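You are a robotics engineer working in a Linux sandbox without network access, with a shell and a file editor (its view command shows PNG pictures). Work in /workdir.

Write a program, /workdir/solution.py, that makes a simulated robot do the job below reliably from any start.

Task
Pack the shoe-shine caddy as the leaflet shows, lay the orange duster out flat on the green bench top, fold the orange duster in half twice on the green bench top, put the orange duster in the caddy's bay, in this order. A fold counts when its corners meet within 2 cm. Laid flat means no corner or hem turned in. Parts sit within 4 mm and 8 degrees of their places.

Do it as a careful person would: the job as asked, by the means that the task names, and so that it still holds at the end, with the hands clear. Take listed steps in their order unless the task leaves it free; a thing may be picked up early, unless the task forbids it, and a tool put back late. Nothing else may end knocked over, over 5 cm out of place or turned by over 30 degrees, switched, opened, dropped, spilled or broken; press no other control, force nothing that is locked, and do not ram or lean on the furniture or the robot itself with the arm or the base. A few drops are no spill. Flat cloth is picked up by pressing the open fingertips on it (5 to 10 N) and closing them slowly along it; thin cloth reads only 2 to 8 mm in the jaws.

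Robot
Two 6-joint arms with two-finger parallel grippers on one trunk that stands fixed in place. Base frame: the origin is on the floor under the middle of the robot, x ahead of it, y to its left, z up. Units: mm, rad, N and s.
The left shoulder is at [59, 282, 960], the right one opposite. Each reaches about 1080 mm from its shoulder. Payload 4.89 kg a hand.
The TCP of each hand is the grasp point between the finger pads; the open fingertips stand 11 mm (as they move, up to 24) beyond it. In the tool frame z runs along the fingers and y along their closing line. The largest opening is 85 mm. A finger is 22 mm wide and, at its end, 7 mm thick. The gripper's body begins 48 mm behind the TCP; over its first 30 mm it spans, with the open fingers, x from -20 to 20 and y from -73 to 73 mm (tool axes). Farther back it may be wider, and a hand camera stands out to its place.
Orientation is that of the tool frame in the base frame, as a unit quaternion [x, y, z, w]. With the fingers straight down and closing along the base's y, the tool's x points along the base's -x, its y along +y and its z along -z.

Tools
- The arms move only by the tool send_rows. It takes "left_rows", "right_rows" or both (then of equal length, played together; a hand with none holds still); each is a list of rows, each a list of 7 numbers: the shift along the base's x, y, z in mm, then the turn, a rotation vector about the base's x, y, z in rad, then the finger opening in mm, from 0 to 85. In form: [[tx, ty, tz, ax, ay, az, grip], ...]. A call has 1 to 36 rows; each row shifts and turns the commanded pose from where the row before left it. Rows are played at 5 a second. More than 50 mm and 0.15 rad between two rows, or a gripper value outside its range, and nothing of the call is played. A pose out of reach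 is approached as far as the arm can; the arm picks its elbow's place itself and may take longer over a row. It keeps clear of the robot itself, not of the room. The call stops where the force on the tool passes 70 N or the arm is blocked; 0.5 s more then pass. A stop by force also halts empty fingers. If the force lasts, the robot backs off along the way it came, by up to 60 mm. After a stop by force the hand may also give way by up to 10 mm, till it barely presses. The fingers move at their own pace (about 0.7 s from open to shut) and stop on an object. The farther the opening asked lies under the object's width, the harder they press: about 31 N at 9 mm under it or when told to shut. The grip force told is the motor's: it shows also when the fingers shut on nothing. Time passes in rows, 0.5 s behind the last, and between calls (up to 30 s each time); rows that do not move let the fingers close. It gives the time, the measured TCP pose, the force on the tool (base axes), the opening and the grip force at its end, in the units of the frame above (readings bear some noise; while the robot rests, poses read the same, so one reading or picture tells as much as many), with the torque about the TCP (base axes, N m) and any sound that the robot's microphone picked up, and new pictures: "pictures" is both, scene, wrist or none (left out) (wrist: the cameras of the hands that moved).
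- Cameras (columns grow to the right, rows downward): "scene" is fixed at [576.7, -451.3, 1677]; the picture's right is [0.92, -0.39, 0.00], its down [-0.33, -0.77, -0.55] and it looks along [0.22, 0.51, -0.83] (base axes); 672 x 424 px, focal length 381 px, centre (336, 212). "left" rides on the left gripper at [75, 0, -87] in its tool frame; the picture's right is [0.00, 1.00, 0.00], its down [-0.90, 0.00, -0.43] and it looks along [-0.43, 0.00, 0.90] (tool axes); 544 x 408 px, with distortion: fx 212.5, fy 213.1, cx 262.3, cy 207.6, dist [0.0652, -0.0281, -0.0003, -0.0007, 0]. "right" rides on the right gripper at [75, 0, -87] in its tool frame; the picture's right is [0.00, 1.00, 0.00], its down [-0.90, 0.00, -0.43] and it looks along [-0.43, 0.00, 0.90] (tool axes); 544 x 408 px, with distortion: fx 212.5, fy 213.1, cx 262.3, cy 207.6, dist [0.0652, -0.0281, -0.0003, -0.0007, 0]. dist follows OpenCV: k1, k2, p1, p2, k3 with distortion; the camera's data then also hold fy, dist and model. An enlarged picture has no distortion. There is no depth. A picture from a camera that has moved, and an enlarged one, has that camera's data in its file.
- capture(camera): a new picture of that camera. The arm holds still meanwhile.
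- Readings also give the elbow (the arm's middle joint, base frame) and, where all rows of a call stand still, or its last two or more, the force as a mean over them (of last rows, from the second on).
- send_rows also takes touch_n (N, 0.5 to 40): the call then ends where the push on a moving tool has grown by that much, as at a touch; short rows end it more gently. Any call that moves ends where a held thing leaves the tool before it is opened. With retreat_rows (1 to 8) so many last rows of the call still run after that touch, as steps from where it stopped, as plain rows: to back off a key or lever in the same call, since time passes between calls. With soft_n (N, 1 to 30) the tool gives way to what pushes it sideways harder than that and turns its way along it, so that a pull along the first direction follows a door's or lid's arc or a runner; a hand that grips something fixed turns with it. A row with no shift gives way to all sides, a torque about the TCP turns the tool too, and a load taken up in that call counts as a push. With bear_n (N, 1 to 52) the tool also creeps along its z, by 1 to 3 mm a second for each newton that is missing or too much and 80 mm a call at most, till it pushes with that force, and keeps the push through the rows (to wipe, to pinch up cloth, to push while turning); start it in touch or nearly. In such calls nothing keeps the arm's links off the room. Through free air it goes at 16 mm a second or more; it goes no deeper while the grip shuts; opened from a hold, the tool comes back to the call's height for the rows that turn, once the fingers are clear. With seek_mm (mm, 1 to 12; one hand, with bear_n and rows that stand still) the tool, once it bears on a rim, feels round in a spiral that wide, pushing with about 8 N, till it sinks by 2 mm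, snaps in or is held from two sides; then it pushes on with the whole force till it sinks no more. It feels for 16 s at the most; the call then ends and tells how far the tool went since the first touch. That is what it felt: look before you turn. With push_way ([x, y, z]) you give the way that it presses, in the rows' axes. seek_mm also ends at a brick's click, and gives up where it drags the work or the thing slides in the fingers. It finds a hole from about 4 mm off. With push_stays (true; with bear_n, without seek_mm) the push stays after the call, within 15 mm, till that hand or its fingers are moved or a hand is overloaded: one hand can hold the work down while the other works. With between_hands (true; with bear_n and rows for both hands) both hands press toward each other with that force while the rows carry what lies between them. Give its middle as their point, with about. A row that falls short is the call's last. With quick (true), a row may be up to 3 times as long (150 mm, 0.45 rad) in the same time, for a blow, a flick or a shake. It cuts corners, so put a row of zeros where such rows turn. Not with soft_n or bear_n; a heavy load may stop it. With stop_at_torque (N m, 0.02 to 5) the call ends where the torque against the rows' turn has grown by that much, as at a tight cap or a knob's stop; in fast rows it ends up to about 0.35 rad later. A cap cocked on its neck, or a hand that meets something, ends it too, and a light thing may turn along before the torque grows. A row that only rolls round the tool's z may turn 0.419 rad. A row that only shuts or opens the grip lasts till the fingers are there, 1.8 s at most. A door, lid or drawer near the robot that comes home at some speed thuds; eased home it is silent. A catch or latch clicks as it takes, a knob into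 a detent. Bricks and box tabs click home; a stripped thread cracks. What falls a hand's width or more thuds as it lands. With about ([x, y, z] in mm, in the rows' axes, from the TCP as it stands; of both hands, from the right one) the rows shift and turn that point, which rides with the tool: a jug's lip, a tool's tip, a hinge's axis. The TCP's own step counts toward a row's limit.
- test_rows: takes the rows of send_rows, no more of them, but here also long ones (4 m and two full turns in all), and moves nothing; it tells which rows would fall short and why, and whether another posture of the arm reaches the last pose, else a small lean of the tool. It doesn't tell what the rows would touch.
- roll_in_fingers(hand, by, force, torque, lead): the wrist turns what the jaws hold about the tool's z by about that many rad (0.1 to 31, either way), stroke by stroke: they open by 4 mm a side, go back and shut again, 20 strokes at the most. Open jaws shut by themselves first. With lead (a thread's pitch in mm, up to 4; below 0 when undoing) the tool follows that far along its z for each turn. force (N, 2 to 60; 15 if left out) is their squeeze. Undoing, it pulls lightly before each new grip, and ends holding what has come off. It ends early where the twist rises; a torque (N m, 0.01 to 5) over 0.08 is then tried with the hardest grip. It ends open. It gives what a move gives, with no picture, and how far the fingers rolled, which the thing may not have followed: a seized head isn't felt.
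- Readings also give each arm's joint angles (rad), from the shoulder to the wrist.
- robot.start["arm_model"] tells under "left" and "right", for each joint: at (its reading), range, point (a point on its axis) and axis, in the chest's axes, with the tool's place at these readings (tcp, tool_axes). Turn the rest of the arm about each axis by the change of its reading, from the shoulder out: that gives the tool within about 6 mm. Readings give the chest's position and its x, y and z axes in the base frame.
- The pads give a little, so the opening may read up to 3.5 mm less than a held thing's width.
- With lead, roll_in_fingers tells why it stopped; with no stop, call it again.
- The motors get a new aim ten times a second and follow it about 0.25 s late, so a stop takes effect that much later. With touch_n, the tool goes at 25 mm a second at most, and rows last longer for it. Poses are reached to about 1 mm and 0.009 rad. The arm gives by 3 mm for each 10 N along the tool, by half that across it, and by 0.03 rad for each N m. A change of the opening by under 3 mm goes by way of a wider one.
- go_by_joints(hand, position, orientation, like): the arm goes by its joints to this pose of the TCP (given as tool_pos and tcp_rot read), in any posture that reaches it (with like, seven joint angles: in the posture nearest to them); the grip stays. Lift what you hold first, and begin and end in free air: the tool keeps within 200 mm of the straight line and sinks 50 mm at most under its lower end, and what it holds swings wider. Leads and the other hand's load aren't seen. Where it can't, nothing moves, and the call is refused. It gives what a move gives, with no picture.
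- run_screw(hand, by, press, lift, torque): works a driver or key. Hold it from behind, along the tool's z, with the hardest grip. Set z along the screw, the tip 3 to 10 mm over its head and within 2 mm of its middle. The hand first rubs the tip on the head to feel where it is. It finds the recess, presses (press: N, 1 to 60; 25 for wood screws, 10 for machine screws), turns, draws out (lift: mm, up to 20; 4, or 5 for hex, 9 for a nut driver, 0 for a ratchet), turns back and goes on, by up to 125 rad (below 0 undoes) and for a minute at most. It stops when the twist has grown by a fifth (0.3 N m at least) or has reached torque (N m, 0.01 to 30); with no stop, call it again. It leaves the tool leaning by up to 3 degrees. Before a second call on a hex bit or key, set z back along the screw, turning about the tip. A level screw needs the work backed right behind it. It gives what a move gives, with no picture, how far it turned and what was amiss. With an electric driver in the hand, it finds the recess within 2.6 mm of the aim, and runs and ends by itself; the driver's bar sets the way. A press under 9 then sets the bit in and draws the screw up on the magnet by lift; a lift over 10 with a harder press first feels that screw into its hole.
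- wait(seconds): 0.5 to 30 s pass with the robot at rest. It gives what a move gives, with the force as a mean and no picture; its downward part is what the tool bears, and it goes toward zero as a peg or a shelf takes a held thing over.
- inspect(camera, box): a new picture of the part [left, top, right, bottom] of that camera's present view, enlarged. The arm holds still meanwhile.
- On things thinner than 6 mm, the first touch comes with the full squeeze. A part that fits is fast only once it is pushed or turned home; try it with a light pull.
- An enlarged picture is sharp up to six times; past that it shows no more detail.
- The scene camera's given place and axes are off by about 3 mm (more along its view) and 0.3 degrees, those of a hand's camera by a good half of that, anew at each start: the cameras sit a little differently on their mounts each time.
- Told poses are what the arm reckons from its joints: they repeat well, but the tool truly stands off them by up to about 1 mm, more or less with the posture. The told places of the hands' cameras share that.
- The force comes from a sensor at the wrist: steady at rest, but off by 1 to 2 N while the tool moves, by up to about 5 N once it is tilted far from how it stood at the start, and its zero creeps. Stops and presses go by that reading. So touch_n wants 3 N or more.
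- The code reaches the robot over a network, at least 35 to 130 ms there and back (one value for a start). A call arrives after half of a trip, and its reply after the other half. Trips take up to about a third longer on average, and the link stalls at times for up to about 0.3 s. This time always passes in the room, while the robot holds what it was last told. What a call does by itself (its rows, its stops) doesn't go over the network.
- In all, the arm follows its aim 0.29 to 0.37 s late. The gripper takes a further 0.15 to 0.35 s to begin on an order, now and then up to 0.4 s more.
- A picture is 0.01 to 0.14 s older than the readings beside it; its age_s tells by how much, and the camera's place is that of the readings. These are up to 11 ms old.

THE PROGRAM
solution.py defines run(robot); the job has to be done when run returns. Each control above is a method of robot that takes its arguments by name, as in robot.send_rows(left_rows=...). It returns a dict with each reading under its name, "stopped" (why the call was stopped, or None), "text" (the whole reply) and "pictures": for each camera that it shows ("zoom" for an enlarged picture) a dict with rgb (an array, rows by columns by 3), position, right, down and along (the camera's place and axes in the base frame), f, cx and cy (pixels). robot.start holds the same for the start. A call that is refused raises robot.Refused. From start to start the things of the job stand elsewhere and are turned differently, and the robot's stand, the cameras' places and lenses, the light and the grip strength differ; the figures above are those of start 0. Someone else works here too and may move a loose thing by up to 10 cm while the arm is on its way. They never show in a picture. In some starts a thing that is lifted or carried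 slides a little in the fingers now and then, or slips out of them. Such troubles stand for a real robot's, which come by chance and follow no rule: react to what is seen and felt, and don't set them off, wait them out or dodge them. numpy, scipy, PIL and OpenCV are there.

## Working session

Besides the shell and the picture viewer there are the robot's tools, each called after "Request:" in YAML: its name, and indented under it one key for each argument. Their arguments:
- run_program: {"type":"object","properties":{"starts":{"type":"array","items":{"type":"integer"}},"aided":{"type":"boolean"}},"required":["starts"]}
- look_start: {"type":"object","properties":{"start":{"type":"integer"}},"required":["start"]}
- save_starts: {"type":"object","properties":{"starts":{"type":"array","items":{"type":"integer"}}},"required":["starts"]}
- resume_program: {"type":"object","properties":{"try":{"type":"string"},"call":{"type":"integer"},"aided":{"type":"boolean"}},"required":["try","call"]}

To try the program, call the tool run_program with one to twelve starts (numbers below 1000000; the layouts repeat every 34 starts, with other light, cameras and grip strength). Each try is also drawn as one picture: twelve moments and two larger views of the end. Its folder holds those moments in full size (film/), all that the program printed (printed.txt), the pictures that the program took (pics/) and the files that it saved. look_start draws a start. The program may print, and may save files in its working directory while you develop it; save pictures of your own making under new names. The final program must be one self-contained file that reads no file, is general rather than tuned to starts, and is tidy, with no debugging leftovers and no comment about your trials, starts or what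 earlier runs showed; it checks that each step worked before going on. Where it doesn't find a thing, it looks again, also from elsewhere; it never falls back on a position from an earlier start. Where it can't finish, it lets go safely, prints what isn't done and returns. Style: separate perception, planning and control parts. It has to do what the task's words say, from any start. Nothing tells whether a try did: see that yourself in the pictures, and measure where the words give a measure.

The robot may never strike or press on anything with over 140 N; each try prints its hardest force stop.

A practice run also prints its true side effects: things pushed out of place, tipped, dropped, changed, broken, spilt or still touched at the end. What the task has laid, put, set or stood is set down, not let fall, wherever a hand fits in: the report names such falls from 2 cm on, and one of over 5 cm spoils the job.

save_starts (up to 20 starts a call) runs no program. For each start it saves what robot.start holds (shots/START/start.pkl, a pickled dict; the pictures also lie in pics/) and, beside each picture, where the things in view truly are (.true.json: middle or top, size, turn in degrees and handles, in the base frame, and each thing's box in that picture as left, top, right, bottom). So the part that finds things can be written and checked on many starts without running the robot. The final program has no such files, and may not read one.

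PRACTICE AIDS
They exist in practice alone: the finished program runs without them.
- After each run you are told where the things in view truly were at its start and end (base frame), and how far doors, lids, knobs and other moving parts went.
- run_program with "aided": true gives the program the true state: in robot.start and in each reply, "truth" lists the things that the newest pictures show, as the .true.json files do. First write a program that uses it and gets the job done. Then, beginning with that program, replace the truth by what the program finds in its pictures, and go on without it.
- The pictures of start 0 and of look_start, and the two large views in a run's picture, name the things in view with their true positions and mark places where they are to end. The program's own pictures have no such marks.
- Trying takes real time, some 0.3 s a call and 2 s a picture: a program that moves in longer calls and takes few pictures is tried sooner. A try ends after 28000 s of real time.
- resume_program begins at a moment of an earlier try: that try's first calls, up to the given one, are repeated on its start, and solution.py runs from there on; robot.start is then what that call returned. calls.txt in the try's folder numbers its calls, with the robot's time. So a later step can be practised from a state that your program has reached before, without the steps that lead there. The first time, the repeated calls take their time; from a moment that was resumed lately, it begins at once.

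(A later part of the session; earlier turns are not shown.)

```bash
cd /workdir; wc -l src/*.py exp/*.py; cat mk.sh; cat src/e_plan.py
```

```text
    19 src/a_head.py
   255 src/b_geom.py
   122 src/b_shapes.py
   150 src/c1_see.py
   259 src/c2_things.py
   204 src/c2_z_stray.py
   239 src/c3_cloth.py
    75 src/d_arm.py
   409 src/e_plan.py
   356 src/f_cloth_plan.py
    99 src/g_control.py
   177 src/h_work.py
   229 src/i_pack.py
   308 src/j_cloth.py
    37 exp/c0.py
     8 exp/c1.py
    29 exp/cl.py
    67 exp/core0.py
    34 exp/dev.py
    13 exp/drop.py
    10 exp/e1.py
    13 exp/e2.py
    17 exp/e3.py
    25 exp/e4.py
    44 exp/e5.py
    13 exp/e6.py
    25 exp/e7.py
    11 exp/e8.py
    49 exp/f1.py
    38 exp/pk.py
    18 exp/rs.py
    30 exp/v.py
    22 exp/x1.py
    15 exp/x2.py
  3419 total
#!/bin/bash
# mk.sh exp/file... : build an experiment as solution.py
cd /workdir; cat src/[a-y]*.py exp/dev.py "$@" > solution.py; python3 tmp/lint.py solution.py && echo built


# ======================================================================================
# Planning: clearance, looks, ways and grasps
# ======================================================================================

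LINK_RADII = (66.0, 54.0, 56.0, 48.0)


@lru_cache
def hand_skin(width):
    fingers = finger_pieces(width)
    return np.vstack([skin(piece, 8) for piece in fingers[:4]]
                     + [skin(piece, 18) for piece in (*fingers[4:], *WRIST_PIECES)])


def gaps_to(arm, pose, width, obstacles, load=None):
    """The gap, up to 40 mm, between each obstacle and the hand, its load or the arm.
    The arm's radii hold a margin already, so its gaps count threefold."""
    if not arm.reaches(pose):
        return np.full(len(obstacles), -np.inf)
    hand = hand_skin(round(width))
    hand = out_of(pose.frame, hand if load is None else np.vstack([hand, load]))
    joints = arm.solve(pose)[1][1:]
    points = np.vstack([hand, np.linspace(joints[:-1], joints[1:], 8).reshape(-1, 3)])
    radii = np.r_[np.zeros(len(hand)), np.tile(LINK_RADII, 8)]
    weights = np.where(radii > 0, 3.0, 1.0)
    gaps = np.full(len(obstacles), 40.0)
    for i, (frame, piece) in enumerate(obstacles):
        low = points[:, 2] - radii < frame[2, 3] + piece.high + 40
        if low.any():
            gaps[i] = ((piece.distance(into(frame, points[low])) - radii[low]) * weights[low]).min(initial=40.0)
    return gaps


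def clearance(arm, pose, width, obstacles, load=None):
    return gaps_to(arm, pose, width, obstacles, load).min()


def parked_pose(arm, scene):
    """Where a hand waits on its own side: drawn back, or stretched out to keep the elbow low."""
    poses = [Pose(at(arm.base[:2] + (ahead, inward * arm.side), z))
             for ahead, inward, z in ((330, -60, 1120), (400, 40, 1080), (780, -20, 990), (480, 190, 1020))]
    return next((pose for pose in poses if clearance(arm, pose, 85, scene.room() + scene.leaflet) > 30), poses[-1])


def arm_pieces(arm, pose):
    """An arm with its hand, as obstacles for the other one."""
    upright = pose.frame @ FINGERS_DOWN
    pieces = [(upright, piece) for piece in HAND_BULK]
    places = arm.solve(pose)[1]
    for a, b, radius in zip(places, places[1:], (LINK_RADII[0], *LINK_RADII)):
        tilt = unit(np.cross(UP, b - a)) * np.arccos(unit(b - a)[2])
        pieces.append((frame_at(a, turn=tilt), Prism.disc(radius, -radius / 2, np.linalg.norm(b - a) + radius / 2)))
    return pieces


def obstacles_for(arms, scene, hand, but=None, other_at=None):
    """All that a hand has to keep clear of while the other one is at a pose, or parked."""
    arm = arms[other(hand)]
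    return scene.things(but) + scene.room() + [TRUNK] + arm_pieces(arm, other_at or parked_pose(arm, scene))


def hover(arm, pose):
    """The pose from which the hand goes straight down to this one, or None."""
    return next((above for above in (pose.moved(rise * UP) for rise in (65, 45, 30)) if arm.reaches(above)), None)


def strain(arm, pose):
    """A cost for standing near the end of the arm's reach or of the wrist's roll."""
    joints = arm.solve(pose)[0]
    return 20 * max(0.6 - joints[2], 0) + 2 * max(abs(joints[5]) - 2.2, 0) + 10 * max(0.5 - np.sin(joints[4]), 0)


def wound(arm, pose):
    """The pose with its yaw counted so that the wrist's roll is within its range."""
    pan = angle_of(pose.pos - arm.base)
    return replace(pose, yaw=pan + wrap(pose.yaw - pan + 0.25 * arm.side) - 0.25 * arm.side)


def look_poses(arm, target, distance, obstacles, turn=0.0):
    """Poses from which the hand's camera sees a point, the steepest views first."""
    outward = unit((target - arm.base)[:2])
    for lean in sorted(np.arange(-0.6, 1.3, 0.06), key=abs):
        pose = Pose(np.zeros(3), angle_of(outward) + turn, lean * outward)
        pose = pose.moved(target - pose.rot @ (CAMERA_IN_TOOL + distance * unit((-0.06, 0, 1))))
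        if clearance(arm, pose, 85, obstacles) > 25 and strain(arm, pose) < 4:
            yield wound(arm, pose)


def stations(start, way):
    """Closely spaced poses along a way."""
    for a, b in zip([start, *way], way):
        count = 1 + int(max(np.linalg.norm(b.pos - a.pos) / 25, a.turn_to(b) / 0.15))
        yield from (a.toward(b, (i + 1) / count) for i in range(count))


def way_is_clear(arm, start, way, width, obstacles, load=None, margin=12.0):
    """Whether a way keeps the margin from each obstacle, or at least the gap that its ends have."""
    first, last = (gaps_to(arm, end, width, obstacles, load) for end in (start, way[-1]))
    needed = np.minimum(np.minimum(first, last) - 1, margin) if arm.reaches(start) else np.minimum(last - 1, 5)
    return all((gaps_to(arm, pose, width, obstacles, load) > needed).all() for pose in stations(start, way))


def hub_pose(arm, start, goal, inward=0.0):
    """A pose in free air between two others, half-way out from the shoulder."""
    middle = start.toward(goal, 0.5)
    out = turn2(inward * arm.side) @ unit((middle.pos - arm.base)[:2])
    return Pose(at(arm.base[:2] + 540 * out, 1050), middle.yaw)


def ways_between(arm, start, goal):
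    """Ways for the empty hand, the simple ones first."""
    highest = max(start.pos[2], goal.pos[2])
    if min(start.pos[2], goal.pos[2]) > BENCH_Z + 150:
        yield [goal]
    for z in (highest, highest + 60, highest + 160):
        yield [start.at_height(z), goal.at_height(z), goal]
    for inward, rise in itertools.product((0.0, 0.3), (80.0, 0.0)):
        for hubs in ([(start, goal)], [(start, start), (goal, goal)]):
            yield [start.moved(rise * UP), *(hub_pose(arm, *ends, inward) for ends in hubs),
                   goal.moved(rise * UP), goal]
    chance = np.random.default_rng(0)
    for _ in range(300):
        poses = [start.toward(goal, share) for share in np.sort(chance.random(chance.integers(1, 3)))]
        yield [Pose(at(pose.pos[:2] + chance.normal(0, 130, 2), chance.uniform(900, 1120)),
                    pose.yaw + chance.normal(0, 0.3), pose.lean * chance.random()) for pose in poses] + [goal]


def plan_way(arm, start, goal, width, obstacles):
    """Poses that lead the empty hand to the goal; the simplest clear way, or None."""
    return next((way for way in ways_between(arm, start, goal)
                 if way_is_clear(arm, start, way, width, obstacles, margin=20)), None)


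def plan_carry(arm, start, goal, width, obstacles, load):
    """Poses that carry a load from one pose to over another one; or None.
    The load stays upright and no higher than needed, so that it could not fall far."""
    low = [(frame, piece) for frame, piece in obstacles if piece.high < 100]
    leans = [turn2(-pose.yaw) @ pose.lean for pose in (start, goal)]
    count = 2 + int(np.linalg.norm(goal.pos - start.pos) / 30 + start.turn_to(goal) / 0.2)

    def station(share, pull):
        pose = start.toward(goal, share)
        xy = pose.pos[:2] + pull * np.sin(np.pi * share) * unit((arm.base - pose.pos)[:2])
        pose = Pose(at(xy, min(start.pos[2], goal.pos[2])), pose.yaw, turn2(pose.yaw) @ (leans[0] + share * (leans[1] - leans[0])))
        return next((above for above in (pose.moved(rise * UP) for rise in range(20, 170, 10))
                     if clearance(arm, above, width, low, load) > 15), None)

    def way_with(pull):
        poses = list(itertools.takewhile(bool, (station(share, pull) for share in np.linspace(0, 1, count))))
        if len(poses) < count:
            return None
        heights = np.array([pose.pos[2] for pose in poses])
        heights[0] = max(heights[0], start.pos[2])
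        heights = np.minimum(np.maximum.accumulate(heights), np.maximum.accumulate(heights[::-1])[::-1])
        raised = (pose.at_height(z) for pose, z in zip(poses, ndimage.maximum_filter1d(heights, 3)))
        way = [high if arm.reaches(high) else pose for high, pose in zip(raised, poses)]
        return way if way_is_clear(arm, way[0], way[1:], width, obstacles, load) else None

    return next(filter(None, map(way_with, (0, 80, -80, 180))), None)


@dataclass(frozen=True)
class Grasp:
    """How a hand holds a part: the jaws close across its axis, and the fingers lean from that axis by pitch."""
    hand: str
    kind: Kind
    pitch: float
    grip: float
    shift: float = 0.0  # from the part's axis, the way that the fingers lean

    @property
    def width(self):
        return self.kind.width_at(self.grip)

    @property
    def depth(self):
        return np.clip((self.kind.cap.high - self.grip) / 2, 6, 14)

    def for_lying(self):
        """The same grasp with the fingertips stopping short of what the part's side lies on."""
        beyond = self.depth * abs(np.sin(self.pitch)) + FINGER_HALF * abs(np.cos(self.pitch))
        return replace(self, shift=np.sign(self.pitch) * min(self.kind.foot.half_width - 4 - beyond, 0))

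    @cached_property
    def hold(self):
        """The part's frame in the tool frame."""
        height = self.grip + self.depth * np.cos(self.pitch) + FINGER_HALF * abs(np.sin(self.pitch))
        pose = Pose(np.array([self.shift, 0, height]), 0.0, np.array([self.pitch, 0.0]))
        return np.linalg.inv(pose.moved((self.depth - fingertip(self.width)) * pose.rot[:, 2]).frame)

    def pose(self, frame, spin):
        tool = frame @ frame_at(yaw=spin) @ np.linalg.inv(self.hold)
        return Pose.from_rot(tool[:3, 3], tool[:3, :3])


@dataclass
class Stand:
    """A hand at a part that stands, to take it up or to let it go."""
    grasp: Grasp
    frame: np.ndarray
    pose: Pose
    opening: float
    tip: float
    cost: float

    def carried_to(self, frame):
        """The same stand for a frame close by."""
        moved = frame @ np.linalg.inv(self.frame) @ self.pose.frame
        return replace(self, frame=frame, pose=Pose.from_rot(moved[:3, 3], moved[:3, :3], self.pose.yaw))


def tipped(pose, frame, angle):
    """The pose changed so that a brush, instead of sitting at this frame, leans half-way in its slot."""
    if not angle:
        return pose
    edge = out_of(frame, (0, -np.sign(angle) * BRUSH.foot.half_width, 0))
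    lifted = edge + 4 * UP + 0.4 * np.sign(angle) * frame[:3, 1]
    turn = frame_at(lifted, turn=angle * frame[:3, 0]) @ frame_at(-edge) @ pose.frame
    return Pose.from_rot(turn[:3, 3], turn[:3, :3], pose.yaw)


def plan_stands(arm, grasp, frame, obstacles, gaps, tips=(0.0,)):
    """The ways in which a grasp fits at a frame, best first. gaps are the wished-for gaps between
    each pad and the part, the widest first; tips are the angles that the part may lean by."""
    high = [(where, piece) for where, piece in obstacles if piece.high > 100]
    near = [(where, piece) for where, piece in obstacles
            if piece.high > 100 or piece.distance(into(where, frame[:3, 3])) < 260]
    tall = [(where, piece) for where, piece in near if where[2, 3] + piece.high > out_of(frame, grasp.grip * UP)[2] - 1]
    stands = []
    for spin, tip in itertools.product(np.arange(0, 2 * np.pi, np.pi / 12 if grasp.kind.round else np.pi), tips):
        pose = wound(arm, tipped(grasp.pose(frame, spin), frame, tip))
        if pose.lean @ pose.lean > 1.2 or abs(pose.rot[2, 1]) > 0.6:
            continue
        above = arm.reaches(pose) and hover(arm, pose)
        if not above or clearance(arm, above, 60, high) < 10:
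            continue
        for narrowed, gap in enumerate(gaps):
            opening = grasp.width + 2 * gap
            if clearance(arm, pose, opening, near) > 2.2:
                room = clearance(arm, pose, opening, tall)
                cost = (max(9 - room, 0) ** 2 / 4 + 2 * narrowed + 3 * pose.lean @ pose.lean + 40 * abs(tip) + 300 * tip ** 2
                        + abs(grasp.shift) / 15 + (grasp.hand == "left") + strain(arm, pose))
                stands.append(Stand(grasp, frame, pose, opening, tip, cost))
                break
    return sorted(stands, key=lambda stand: stand.cost)


def load_points(hold, kind):
    return out_of(hold, skin(kind.foot, 12))


@dataclass
class Transfer:
    """A part's trip in one hand, to its seat or to a spot where it can be taken up anew."""
    pick: Stand
    put: Stand
    seats: bool

    @property
    def cost(self):
        return self.pick.cost + self.put.cost + 0.6 * abs(self.put.pose.yaw - self.pick.pose.yaw)

    @property
    def motion(self):
        return self.put.pose.frame @ np.linalg.inv(self.pick.pose.frame)


class TransferPlanner:
    """Finds the next trip of a part toward its seat."""

    PITCHES = (0.0, 0.25, -0.25, 0.45, -0.45, 0.62, -0.62, 0.8, -0.8, 1.0, -1.0)
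    PICK_GAPS, PUT_GAPS = (11.0, 7.0, 4.0), (4.0, 2.5)

    def __init__(self, arms, scene, part):
        self.arms, self.scene, self.part = arms, scene, part
        self.obstacles = {hand: obstacles_for(arms, scene, hand, but=part) for hand in HANDS}
        self.grasps = self.grasps_for(part.kind)
        self.picks = lru_cache(lambda grasp: self.stands(grasp, self.frame_as(grasp.kind), self.PICK_GAPS))
        self.seats = lru_cache(lambda grasp: self.stands(grasp, scene.seat(part), self.PUT_GAPS, seated=True))

    def grasps_for(self, kind):
        shifts = (0.0,) if kind.round else (0.0, 30.0)
        return [Grasp(hand, kind, pitch, grip, -shift * np.sign(pitch)) for pitch in self.PITCHES
                for hand in HANDS for grip in kind.grips for shift in shifts if pitch or not shift]

    def frame_as(self, kind):
        """The part's frame; that of a brush on its side is turned so that its upper flank counts as the top."""
        frame = self.part.frame
        if kind is not BRUSH_ON_ITS_SIDE:
            return frame
        return frame @ rolled(kind, BRUSH.middle, 0, -np.sign(frame[2, 1]) * np.pi / 2)

    def stands(self, grasp, frame, gaps, seated=False):
        tips = np.arange(-12, 13) * 0.025 if seated and not grasp.kind.round else (0.0,)
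        return plan_stands(self.arms[grasp.hand], grasp, frame, self.obstacles[grasp.hand], gaps, tips)

    def can_carry(self, trip):
        grasp = trip.pick.grasp
        arm = self.arms[grasp.hand]
        return plan_carry(arm, trip.pick.pose, trip.put.pose, grasp.width,
                          self.obstacles[grasp.hand], load_points(grasp.hold, grasp.kind)) is not None

    def best_of(self, trips, tries):
        return next(filter(self.can_carry, sorted(trips, key=lambda trip: trip.cost)[:tries]), None)

    def seating_cost(self):
        best = 1e3
        for grasp in self.grasps:
            if 3 * grasp.pitch ** 2 + (grasp.hand == "left") < best - 1:
                best = min([best, *(stand.cost for stand in self.seats(grasp))])
        return best

    def direct(self):
        trips = []
        for grasp in self.grasps:
            if not trips or 6 * grasp.pitch ** 2 < min(trip.cost for trip in trips):
                trips += [Transfer(pick, put, True) for pick in self.picks(grasp)[:8]
                          for put in self.seats(grasp)[:8]]
        return self.best_of(trips, 20)

    def spots(self):
        """Free spots to stand the part on: the roomiest by the caddy's right side, then the bay."""
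        scene = self.scene
        spots = out_of(scene.caddy, Grid((-180, -340), (120, -170), 30.0).points(0).reshape(-1, 3))
        spots = spots[scene.on_bench(spots[:, :2], 55)]
        room = np.min([piece.distance(into(frame, spots + 10 * UP))
                       for frame, piece in scene.things(but=self.part)], 0)
        roomy = [i for i in np.argsort(-room)[:6] if room[i] > self.part.kind.foot.half_length + 10]
        in_bay = [out_of(scene.caddy, at(BAY.middle, CADDY_FLOOR) + (0, y, 0)) for y in (0, -35, 35)]
        return [*spots[roomy], *([] if self.part.kind is DAUBER else in_bay)]

    def uprights(self):
        yaws = [0.0] if self.part.kind.round else np.arange(0, np.pi, np.pi / 6)
        return [frame_at(spot, yaw) for spot in self.spots() for yaw in yaws]

    def havens(self, grasp):
        """Where a held part can be set down with room round it."""
        return (stand for frame in self.uprights()[::-1] for stand in self.stands(grasp, frame, self.PUT_GAPS)[:1])

    @staticmethod
    def cheapest(grasps, stands_for):
        return sorted(filter(stands_for, grasps), key=lambda grasp: stands_for(grasp)[0].cost)[:5]

    def relay(self, grasps, frames, onward):
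        """The best trip to one of some frames, and its cost with the least of the costs onward(frame)."""
        firsts = self.cheapest(grasps, self.picks)
        best, best_cost = None, np.inf
        for frame in frames if firsts else ():
            rest = min(onward(frame), default=np.inf)
            trips = [Transfer(pick, put, False) for grasp in firsts if rest < best_cost
                     for put in self.stands(grasp, frame, self.PUT_GAPS)[:4] for pick in self.picks(grasp)[:4]]
            if trip := self.best_of([trip for trip in trips if trip.cost + rest < best_cost - 3], 3):
                best, best_cost = trip, trip.cost + rest
        return best, best_cost

    def stand_aside(self, grasps):
        seconds = self.cheapest(self.grasps, self.seats)
        return self.relay(grasps, self.uprights(), lambda frame: [
            pick.cost + self.seats(grasp)[0].cost for grasp in seconds for pick in self.stands(grasp, frame, self.PICK_GAPS)[:1]])

    def lay_aside(self, grasps, stances, seconds):
        """The best trip to a free spot, to be left there in one of some stances for one of the grasps `seconds`."""
        frames = [frame_at(spot, yaw) @ stance for spot in self.spots() for yaw in np.arange(8) * np.pi / 4 for stance in stances]
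        return self.relay(grasps, frames, lambda frame: [
            pick.cost for grasp, turn in seconds for pick in self.stands(grasp, frame @ turn, self.PICK_GAPS)[:1]])[0]

    def lying_grasps(self, pitches, shares):
        kind = self.part.kind
        return [Grasp(hand, kind, sign * pitch, share * kind.cap.high).for_lying()
                for hand in HANDS for sign in (1, -1) for pitch in pitches for share in shares]

    def rescue_round(self):
        """Stand a tilted or lying part up on a free spot, or else lay it down where that can be done."""
        kind = self.part.kind
        raising = self.lying_grasps((0.6, 0.8, 1.0), (0.4,))
        shifting = self.lying_grasps(np.pi / 2 + np.arange(-2, 3) * 0.35, (-0.2, 0.1, 0.35, 0.6))
        lying = rolled(kind, kind.foot.half_width * UP, 0, np.pi / 2)
        return self.stand_aside(self.grasps + raising)[0] or self.lay_aside(shifting, [lying], [(grasp, np.eye(4)) for grasp in raising])

    def rescue_brush(self):
        """Set a tilted brush straight on a free spot. One that lies on its side is first stood on end."""
        side = BRUSH_ON_ITS_SIDE
        if abs(self.part.frame[2, 1]) < 0.7:
            return self.stand_aside(self.grasps)[0]
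        across = self.grasps_for(side)
        on_end = [frame_at(side.foot.half_length * UP, turn=(0, turn, 0)) @ frame_at(-side.middle) for turn in (np.pi / 2, -np.pi / 2)]
        return (self.lay_aside([grasp for grasp in across if grasp.shift], on_end, [])
                or self.lay_aside(across, [np.eye(4)], []))

    def plan(self):
        if tilt_of(self.part.frame):
            return self.rescue_round() if self.part.kind.round else self.rescue_brush()
        direct = self.direct()
        if direct and (direct.cost < 22 or self.part.relayed):
            return direct
        relay, cost = self.stand_aside(self.grasps)
        return relay if relay and (direct is None or cost + 12 < direct.cost) else direct


def choose_next(arms, scene, parts):
    """Of the parts of one step, that which would be hardest to seat after the others."""
    def cost(part, others_first):
        copies = {one: replace(one, packed=one.packed or (others_first and one in parts and one is not part))
                  for one in scene.parts}
        return TransferPlanner(arms, replace(scene, parts=list(copies.values())), copies[part]).seating_cost()

    return max(parts, key=lambda part: cost(part, True) - cost(part, False)) if len(parts) > 1 else parts[0]
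```

```bash
cd /workdir; cat src/i_pack.py; cat src/h_work.py
```

```text
# ======================================================================================
# The job: packing the caddy
# ======================================================================================

class Packer:
    """Seats the parts in the leaflet's order."""

    TRIES = 9

    def __init__(self, place):
        self.place, self.hands, self.scene = place, place.hands, place.scene
        self.sought = set()  # parts that the last search did not find

    def pack(self):
        place, scene = self.place, self.scene
        read_dots(place.look("right", out_of(scene.caddy, (100, 0, 0)), 330), scene)
        for kind in LEAFLET_ORDER:
            while parts := [part for part in scene.loose if part.kind is kind]:
                self.pack_part(choose_next(place.arms, scene, parts))

    def pack_part(self, part):
        for _ in range(self.TRIES):
            try:
                self.make_trip(part)
            except Trouble as trouble:
                print(f"{part.name}: {trouble}; looking again")
                self.let_go()
            if part.packed:
                return
        raise Trouble(f"the {part.name} is not in its place")

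    def let_go(self):
        for hand in HANDS:
            if self.hands.pose(hand).pos[2] < BENCH_Z + 140:
                self.place.rise(hand, 90)

    def locate(self, part):
        """Make sure where the part and its neighbours stand."""
        place, scene = self.place, self.scene
        if part.frame is not None:
            hand = place.nearer_hand(part.frame[:2, 3])
            place.calibrate(hand)
            for sight in place.look(hand, part.frame[:2, 3], 340):
                place.check_parts(sight)
        if part.frame is None and part.last is not None:
            place.search(part, [part.last])
        if part.frame is None or not scene.missing <= self.sought:
            note("survey", part, [one.name for one in scene.loose if one.frame is None])
            place.survey()
            self.sought = scene.missing
            note("surveyed", part)
        if part.frame is None:
            place.search(part, [out_of(scene.caddy, at(spot, 0))[:2] for spots in place.SURVEY for spot in spots])
        if part.frame is None:
            raise Trouble("not to be seen")

    def make_trip(self, part):
        self.locate(part)
        part.packed = self.scene.is_seated(part, part.frame)
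        if part.packed:
            return
        planner = TransferPlanner(self.place.arms, self.scene, part)
        trip = planner.plan()
        note("trip", part, trip)
        if trip is None:
            part.lose(part.frame[:2, 3])
            raise Trouble("no way to move it")
        self.place.calibrate(trip.pick.grasp.hand)
        origin = self.take(part, trip.pick)
        try:
            self.lift(part, origin.grasp)
            self.carry(part, trip.put)
            if not trip.seats:
                self.set_down(part, trip.put)
                part.relayed = not tilt_of(origin.frame)
            elif not self.seat(part, trip.put):
                self.put_back(part, [*itertools.islice(planner.havens(origin.grasp), 6), origin])
        except Trouble as trouble:
            note("trouble", part, trouble)
            if self.holds(origin.grasp):
                self.put_back(part, [origin])
                self.place.refind_caddy(origin.grasp.hand)
            raise

    def put_back(self, part, stands):
        """Set the held part down at the first stand that it can be carried to. It may have slid in the jaws."""
        for stand in stands:
            try:
                self.carry(part, stand)
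            except NoWay:
                continue
            break
        self.set_down(part, stand)
        part.lose(stand.frame[:2, 3])

    def holds(self, grasp):
        hand = grasp.hand
        return self.hands.opening[hand] == 0 and -4.5 < self.hands.width(hand) - grasp.width < 2.5

    def take(self, part, stand):
        """Close the jaws on a part; gives the stand as it truly was."""
        hands, hand, kind = self.hands, stand.grasp.hand, part.kind
        self.place.travel(hand, hover(self.place.arms[hand], stand.pose), stand.opening)
        sight = hands.close_up(hand, out_of(part.frame, kind.foot.corners * 1.3))
        frame, found = fit_part([sight], kind, part.frame)
        note("pick", part, frame, found, stand)
        part.lose(frame[:2, 3])
        if (top_shown(sight, kind, frame) or 0) < 0.8 or found < 0.5:
            raise Trouble("it is not where it was")
        stand = stand.carried_to(frame)
        self.place.follow({hand: [stand.pose.at_height(hands.pose(hand).pos[2] - 10)]})
        if hands.move({hand: [stand.pose]}, step=8, touch_n=6) and hands.move({hand: [stand.pose]}, step=4, touch_n=4):
            raise Trouble("the fingers met something on the way down")
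        self.settle(hand, stand.pose)
        hands.work_jaws({hand: [0, 0]})
        note("gripped", part, hand)
        if not self.holds(stand.grasp):
            hands.work_jaws({hand: [stand.opening] * 2})
            raise Trouble("the jaws did not close on it")
        return stand

    def settle(self, hand, pose):
        for _ in range(2):
            if np.linalg.norm(self.hands.pose(hand).pos - pose.pos) > 0.6:
                self.hands.move({hand: [pose]}, rest=1)

    def check_hold(self, part, grasp):
        if not self.holds(grasp):
            part.lose(self.hands.pose(grasp.hand).pos)
            raise Trouble("it slipped out of the fingers")

    def convey(self, part, grasp, way):
        try:
            self.place.follow({grasp.hand: way}, step=30, rest=1)
        finally:
            self.check_hold(part, grasp)

    def lift(self, part, grasp):
        pose = self.hands.pose(grasp.hand)
        self.convey(part, grasp, [hover(self.place.arms[grasp.hand], pose) or pose.moved(30 * UP)])

    def carry(self, part, stand):
        """Bring the held part over a stand."""
        grasp, hand = stand.grasp, stand.grasp.hand
        arm = self.place.arms[hand]
        way = plan_carry(arm, self.hands.pose(hand), hover(arm, stand.pose) or stand.pose.moved(30 * UP), grasp.width,
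                         self.place.obstacles(hand, but=part), load_points(grasp.hold, part.kind))
        if way is None:
            raise NoWay("no clear way to carry it")
        self.convey(part, grasp, way)

    def aim(self, part, stand):
        """The pose that brings the part's foot, as the part now sits in the jaws, to a stand."""
        hands, grasp, hand = self.hands, stand.grasp, stand.grasp.hand
        pose = hands.pose(hand)
        sight = hands.close_up(hand, out_of(pose.frame @ grasp.hold, part.kind.foot.corners * 1.3))
        hold, found = fit_held(sight, part.kind, pose, grasp.hold)
        note("held", part, hold, found, stand)
        return stand.pose.moved(stand.pose.rot @ (grasp.hold - hold)[:3, 3] * (found > 0.5))

    def set_down(self, part, stand):
        hand = stand.grasp.hand
        goal = self.aim(part, stand)
        self.hands.move({hand: [goal.at_height(self.hands.pose(hand).pos[2] - 10), goal.moved(-4 * UP)]}, step=5, touch_n=4)
        self.check_hold(part, stand.grasp)
        self.release(stand)
        part.frame = stand.frame

    def release(self, stand):
        hand = stand.grasp.hand
        self.hands.work_jaws({hand: [stand.opening] * 2})
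        self.place.rise(hand, 70)

    def sight_holes(self, part, grasp):
        """Make sure where the caddy stands, looking past the held part."""
        hands, scene = self.hands, self.scene
        sight = hands.sight(grasp.hand, (62, 0, 462, 300))
        sight.cover(sight.hidden, out_of(hands.pose(grasp.hand).frame @ grasp.hold, part.kind.foot.corners * 1.1))
        caddy, found = fit_caddy(sight, scene)
        note("caddy", part, caddy, found)
        if found < 0.5:
            raise Trouble("the caddy is not where it was")
        scene.caddy = caddy

    def seat(self, part, stand):
        """Put the held part in its hole and let go; tells whether that could be done."""
        hand = stand.grasp.hand
        for _ in range(2):
            self.sight_holes(part, stand.grasp)
            seat = self.scene.seat(part)
            stand = stand.carried_to(seat)
            if self.insert(part, stand, self.aim(part, stand)):
                break
            self.lift(part, stand.grasp)
        else:
            return False
        self.release(stand)
        frame, found = fit_part([self.hands.close_up(hand, out_of(seat, part.kind.foot.corners * 1.3))], part.kind, seat)
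        part.lose(seat[:2, 3])
        part.packed = found > 0.5 and self.scene.is_seated(part, frame)
        note("left", part, hand, frame, found)
        return True

    def insert(self, part, stand, goal):
        """Lower the held part into its hole, feeling for it if need be; tells whether it is in."""
        hands, hand = self.hands, stand.grasp.hand
        press = dict(push_way=DOWN, bear_n=5)

        def high():
            self.check_hold(part, stand.grasp)
            return hands.pose(hand).pos[2] - goal.pos[2] > 2.5

        above = goal.moved((CADDY_TOP - CADDY_FLOOR + 5) * UP)
        if hands.move({hand: [above.at_height(hands.pose(hand).pos[2]), above]}, step=8, rest=1, touch_n=8):
            return False
        self.settle(hand, above)
        stop = hands.move({hand: [goal.moved(-2 * UP * (not stand.tip))]}, step=2, touch_n=6)
        note("down", part, hand, goal, stop)
        if high():
            hands.work_jaws({hand: [0, 0, 0]}, seek_mm=4, **press)
            note("seek", part, hand, goal, None)
        if high() and not part.kind.round:
            for shift in (2.5, -5.0):
                if high():
                    hands.move({hand: [hands.pose(hand).moved(shift * stand.frame[:3, 0])]}, step=1, rest=2, **press)
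                    note("slide", part, hand, goal, None)
        return not high()


class Workplace:
    """Leads the hands round the things on the bench and keeps the scene up to date."""

    FREE_OF_FINGERS = (100, 0, 425, 243)
    # Two rounds of spots to look at, in the caddy's frame.
    SURVEY = (((-110, -260), (-110, -430), (70, -430), (220, -370), (90, -240)),
              ((0, -330), (-100, 0), (120, 0), (300, -250), (-100, 260), (150, 260)))

    def __init__(self, robot):
        self.hands = Hands(robot)
        self.arms = self.hands.arms
        self.scene = Scene([Part(kind, colour) for kind in LEAFLET_ORDER for colour in kind.colours])
        self.chance = np.random.default_rng(0)

    def obstacles(self, hand, but=None):
        """What a hand has to keep clear of once the other one is parked."""
        return obstacles_for(self.arms, self.scene, hand, but)

    def follow(self, paths, **options):
        """Go through poses in free air."""
        stop = self.hands.move(paths, **options)
        if stop or any(np.linalg.norm(self.hands.pose(hand).pos - way[-1].pos) > 14 for hand, way in paths.items()):
            raise Trouble(stop or "a hand fell short of its goal")

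    def lead(self, hand, goal, opening):
        """Take an empty hand to a pose, round the other one as it stands."""
        arm, start = self.arms[hand], self.hands.pose(hand)
        if np.linalg.norm(start.pos - goal.pos) < 3 and start.turn_to(goal) < 0.03:
            return
        obstacles = obstacles_for(self.arms, self.scene, hand, other_at=self.hands.pose(other(hand)))
        way = plan_way(arm, start, goal, max(opening, self.hands.width(hand)), obstacles)
        if way is None:
            raise NoWay(f"no clear way for the {hand} hand")
        self.follow({hand: way}, opening={hand: opening}, rest=1)

    def park(self, hand):
        self.lead(hand, parked_pose(self.arms[hand], self.scene), 85.0)

    def travel(self, hand, goal, opening=85.0):
        """Take an empty hand to a pose, the other one out of its way."""
        self.park(other(hand))
        self.lead(hand, goal, opening)

    def bring(self, goals, opening):
        """Take one empty hand or both to their poses."""
        starts = {hand: self.hands.pose(hand) for hand in goals}
        if all(np.linalg.norm((starts[hand].pos - goal.pos)[:2]) < 110 for hand, goal in goals.items()) and len(goals) > 1:
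            paths = {hand: [starts[hand].toward(goal, share) for share in (0.25, 0.5, 0.75, 1)] for hand, goal in goals.items()}
            if paths_are_clear(self.arms, self.scene, paths, 85):
                self.follow({hand: [goal] for hand, goal in goals.items()}, opening=dict.fromkeys(goals, opening))
                return
        first, *second = sorted(goals, key=lambda hand: np.linalg.norm(self.hands.pose(hand).pos - goals[hand].pos))
        self.travel(first, goals[first], opening)
        for hand in second:
            self.lead(hand, goals[hand], opening)

    def rise(self, hand, by):
        """Draw a hand straight up, and toward its shoulder where it could not reach otherwise."""
        arm, pose = self.arms[hand], self.hands.pose(hand)
        inward = at(unit((arm.base - pose.pos)[:2]), 0)
        ways = [[pose.moved(30 * UP), pose.moved(by * UP + back * inward)] for back in (0, 15, -15, 40)]
        self.hands.move({hand: next((way for way in ways if arm.reaches(way[-1])), ways[0][:1])}, step=25)

    def go_to_look(self, hand, target, distance, turn=0.0):
        """Bring a hand's camera over a point; tells whether the arm can do that."""
        poses = look_poses(self.arms[hand], at(target, BENCH_Z), distance, self.obstacles(hand), turn)
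        for pose in itertools.islice(poses, 0, 7, 3):
            try:
                self.travel(hand, pose)
                return True
            except NoWay:
                continue
        return False

    def look(self, hand, target, distance, turn=0.0):
        """Sights from over a point: one, or none where the arm can't get there."""
        return [self.hands.sight(hand, self.FREE_OF_FINGERS)] if self.go_to_look(hand, target, distance, turn) else []

    def nearer_hand(self, xy):
        return min(HANDS, key=lambda hand: np.linalg.norm(self.arms[hand].base[:2] - xy[:2]) + 120 * (hand == "left"))

    def get_bearings(self):
        """Find the caddy, the bench and the leaflet from high above, and learn how the cameras sit."""
        scene, sights, best = self.scene, [], 0.65
        for target in ((540, -80), (720, -120), (450, -130), (600, 100), (850, 0)):
            if best < 0.8 and self.go_to_look("right", target, 560, turn=-0.4):
                sights.append(self.hands.sight("right"))
                caddy, found = find_caddy(sights[-1], scene)
                if found > best:
                    scene.caddy, best = caddy, found
        if scene.caddy is None:
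            raise Trouble("the caddy is not to be seen")
        for spot in ((170, 0, 0), (-100, -330, 0)):
            scene.bench = find_bench(sights)
            if self.go_to_look("right", out_of(scene.caddy, spot), 520, turn=-0.3):
                sights.append(self.hands.sight("right"))
        scene.bench = find_bench(sights)
        scene.leaflet = min(filter(None, (find_leaflet(sight, scene) for sight in sights)),
                            key=lambda pieces: pieces[0][1].half_width, default=[])
        for hand in HANDS:
            self.calibrate(hand)

    def calibrate(self, hand):
        """Learn how a hand's camera sits by looking at the caddy from several sides."""
        target = out_of(self.scene.caddy, (60, 0, 0))
        for _ in range(2):
            sights = [sight for distance, turn in ((260, -1.9), (400, 0.0), (260, 1.4))
                      for sight in self.look(hand, target, distance, turn)]
            mount, caddy, found = fit_mount(sights, self.scene.caddy)
            if len(sights) > 1 and found > 0.6:
                self.hands.mounts[hand], self.scene.caddy = mount, caddy
                return
            self.refind_caddy(hand)
        raise Trouble(f"the {hand} camera can't make out the caddy")

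    def refind_caddy(self, hand):
        for distance, turn in ((480, 0.0), (560, 0.8)):
            if self.go_to_look(hand, out_of(self.scene.caddy, (-60, 0, 0)), distance, turn):
                caddy, found = find_caddy(self.hands.sight(hand), self.scene)
                if found > 0.65:
                    self.scene.caddy = caddy
                    return
        raise Trouble("the caddy is lost from sight")

    def check_caddy(self, hand):
        """Make sure that the caddy stands where it did, else find it anew."""
        for sight in self.look(hand, self.scene.caddy[:2, 3], 420):
            caddy, found = fit_caddy(sight, self.scene)
            note("caddy", None, caddy, found)
            if found > 0.6:
                self.scene.caddy = caddy
                return
        self.refind_caddy(hand)

    def check_parts(self, sight):
        """Forget the places of loose parts that the sight shows not to be there."""
        for part in self.scene.loose:
            shown = None if part.frame is None else top_shown(sight, part.kind, part.frame)
            if shown is not None and shown < 0.75:
                part.lose(part.frame[:2, 3])

    def spots_round(self, hand, xy):
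        """Three spots round a point, from over which it shows from different sides; other ones each time."""
        outward = angle_of(xy - self.arms[hand].base[:2]) + self.chance.uniform(-0.4, 0.4)
        return xy + np.array([(20, 135), (-110, 0), (20, -135)]) @ turn2(outward).T

    def search(self, part, spots):
        """Look for a part that may lie anyhow, round one spot after the other."""
        tried = []
        for spot in spots:
            hand = self.nearer_hand(spot)
            sights = [sight for target in self.spots_round(hand, spot) for sight in self.look(hand, target, 420)]
            note("wide", part, sights, spot)
            for xy in stray_spots(sights, self.scene, part, spot):
                if part.frame is None and all(np.linalg.norm(xy - before) > 25 for before in tried):
                    tried.append(xy)
                    part.frame = find_stray(self.look_closely(xy), self.scene, part, xy)
            if part.frame is not None:
                return

    def look_closely(self, xy):
        hand, box = self.nearer_hand(xy), Prism.disc(65, BENCH_Z, BENCH_Z + 80, tuple(xy)).corners
        return [self.hands.close_up(hand, box) for target in self.spots_round(hand, xy) if self.go_to_look(hand, target, 300)]

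    def survey(self):
        """Search the bench for the upright parts whose place is not known, beside the caddy first."""
        scene, sights = self.scene, []
        for spots in self.SURVEY:
            for spot in spots:
                sights += self.look("right" if spot[1] <= 0 else "left", out_of(scene.caddy, at(spot, 0)), 400)
            for sight in sights:
                self.check_parts(sight)
            find_parts(sights, scene)
            if not scene.missing:
                return
```

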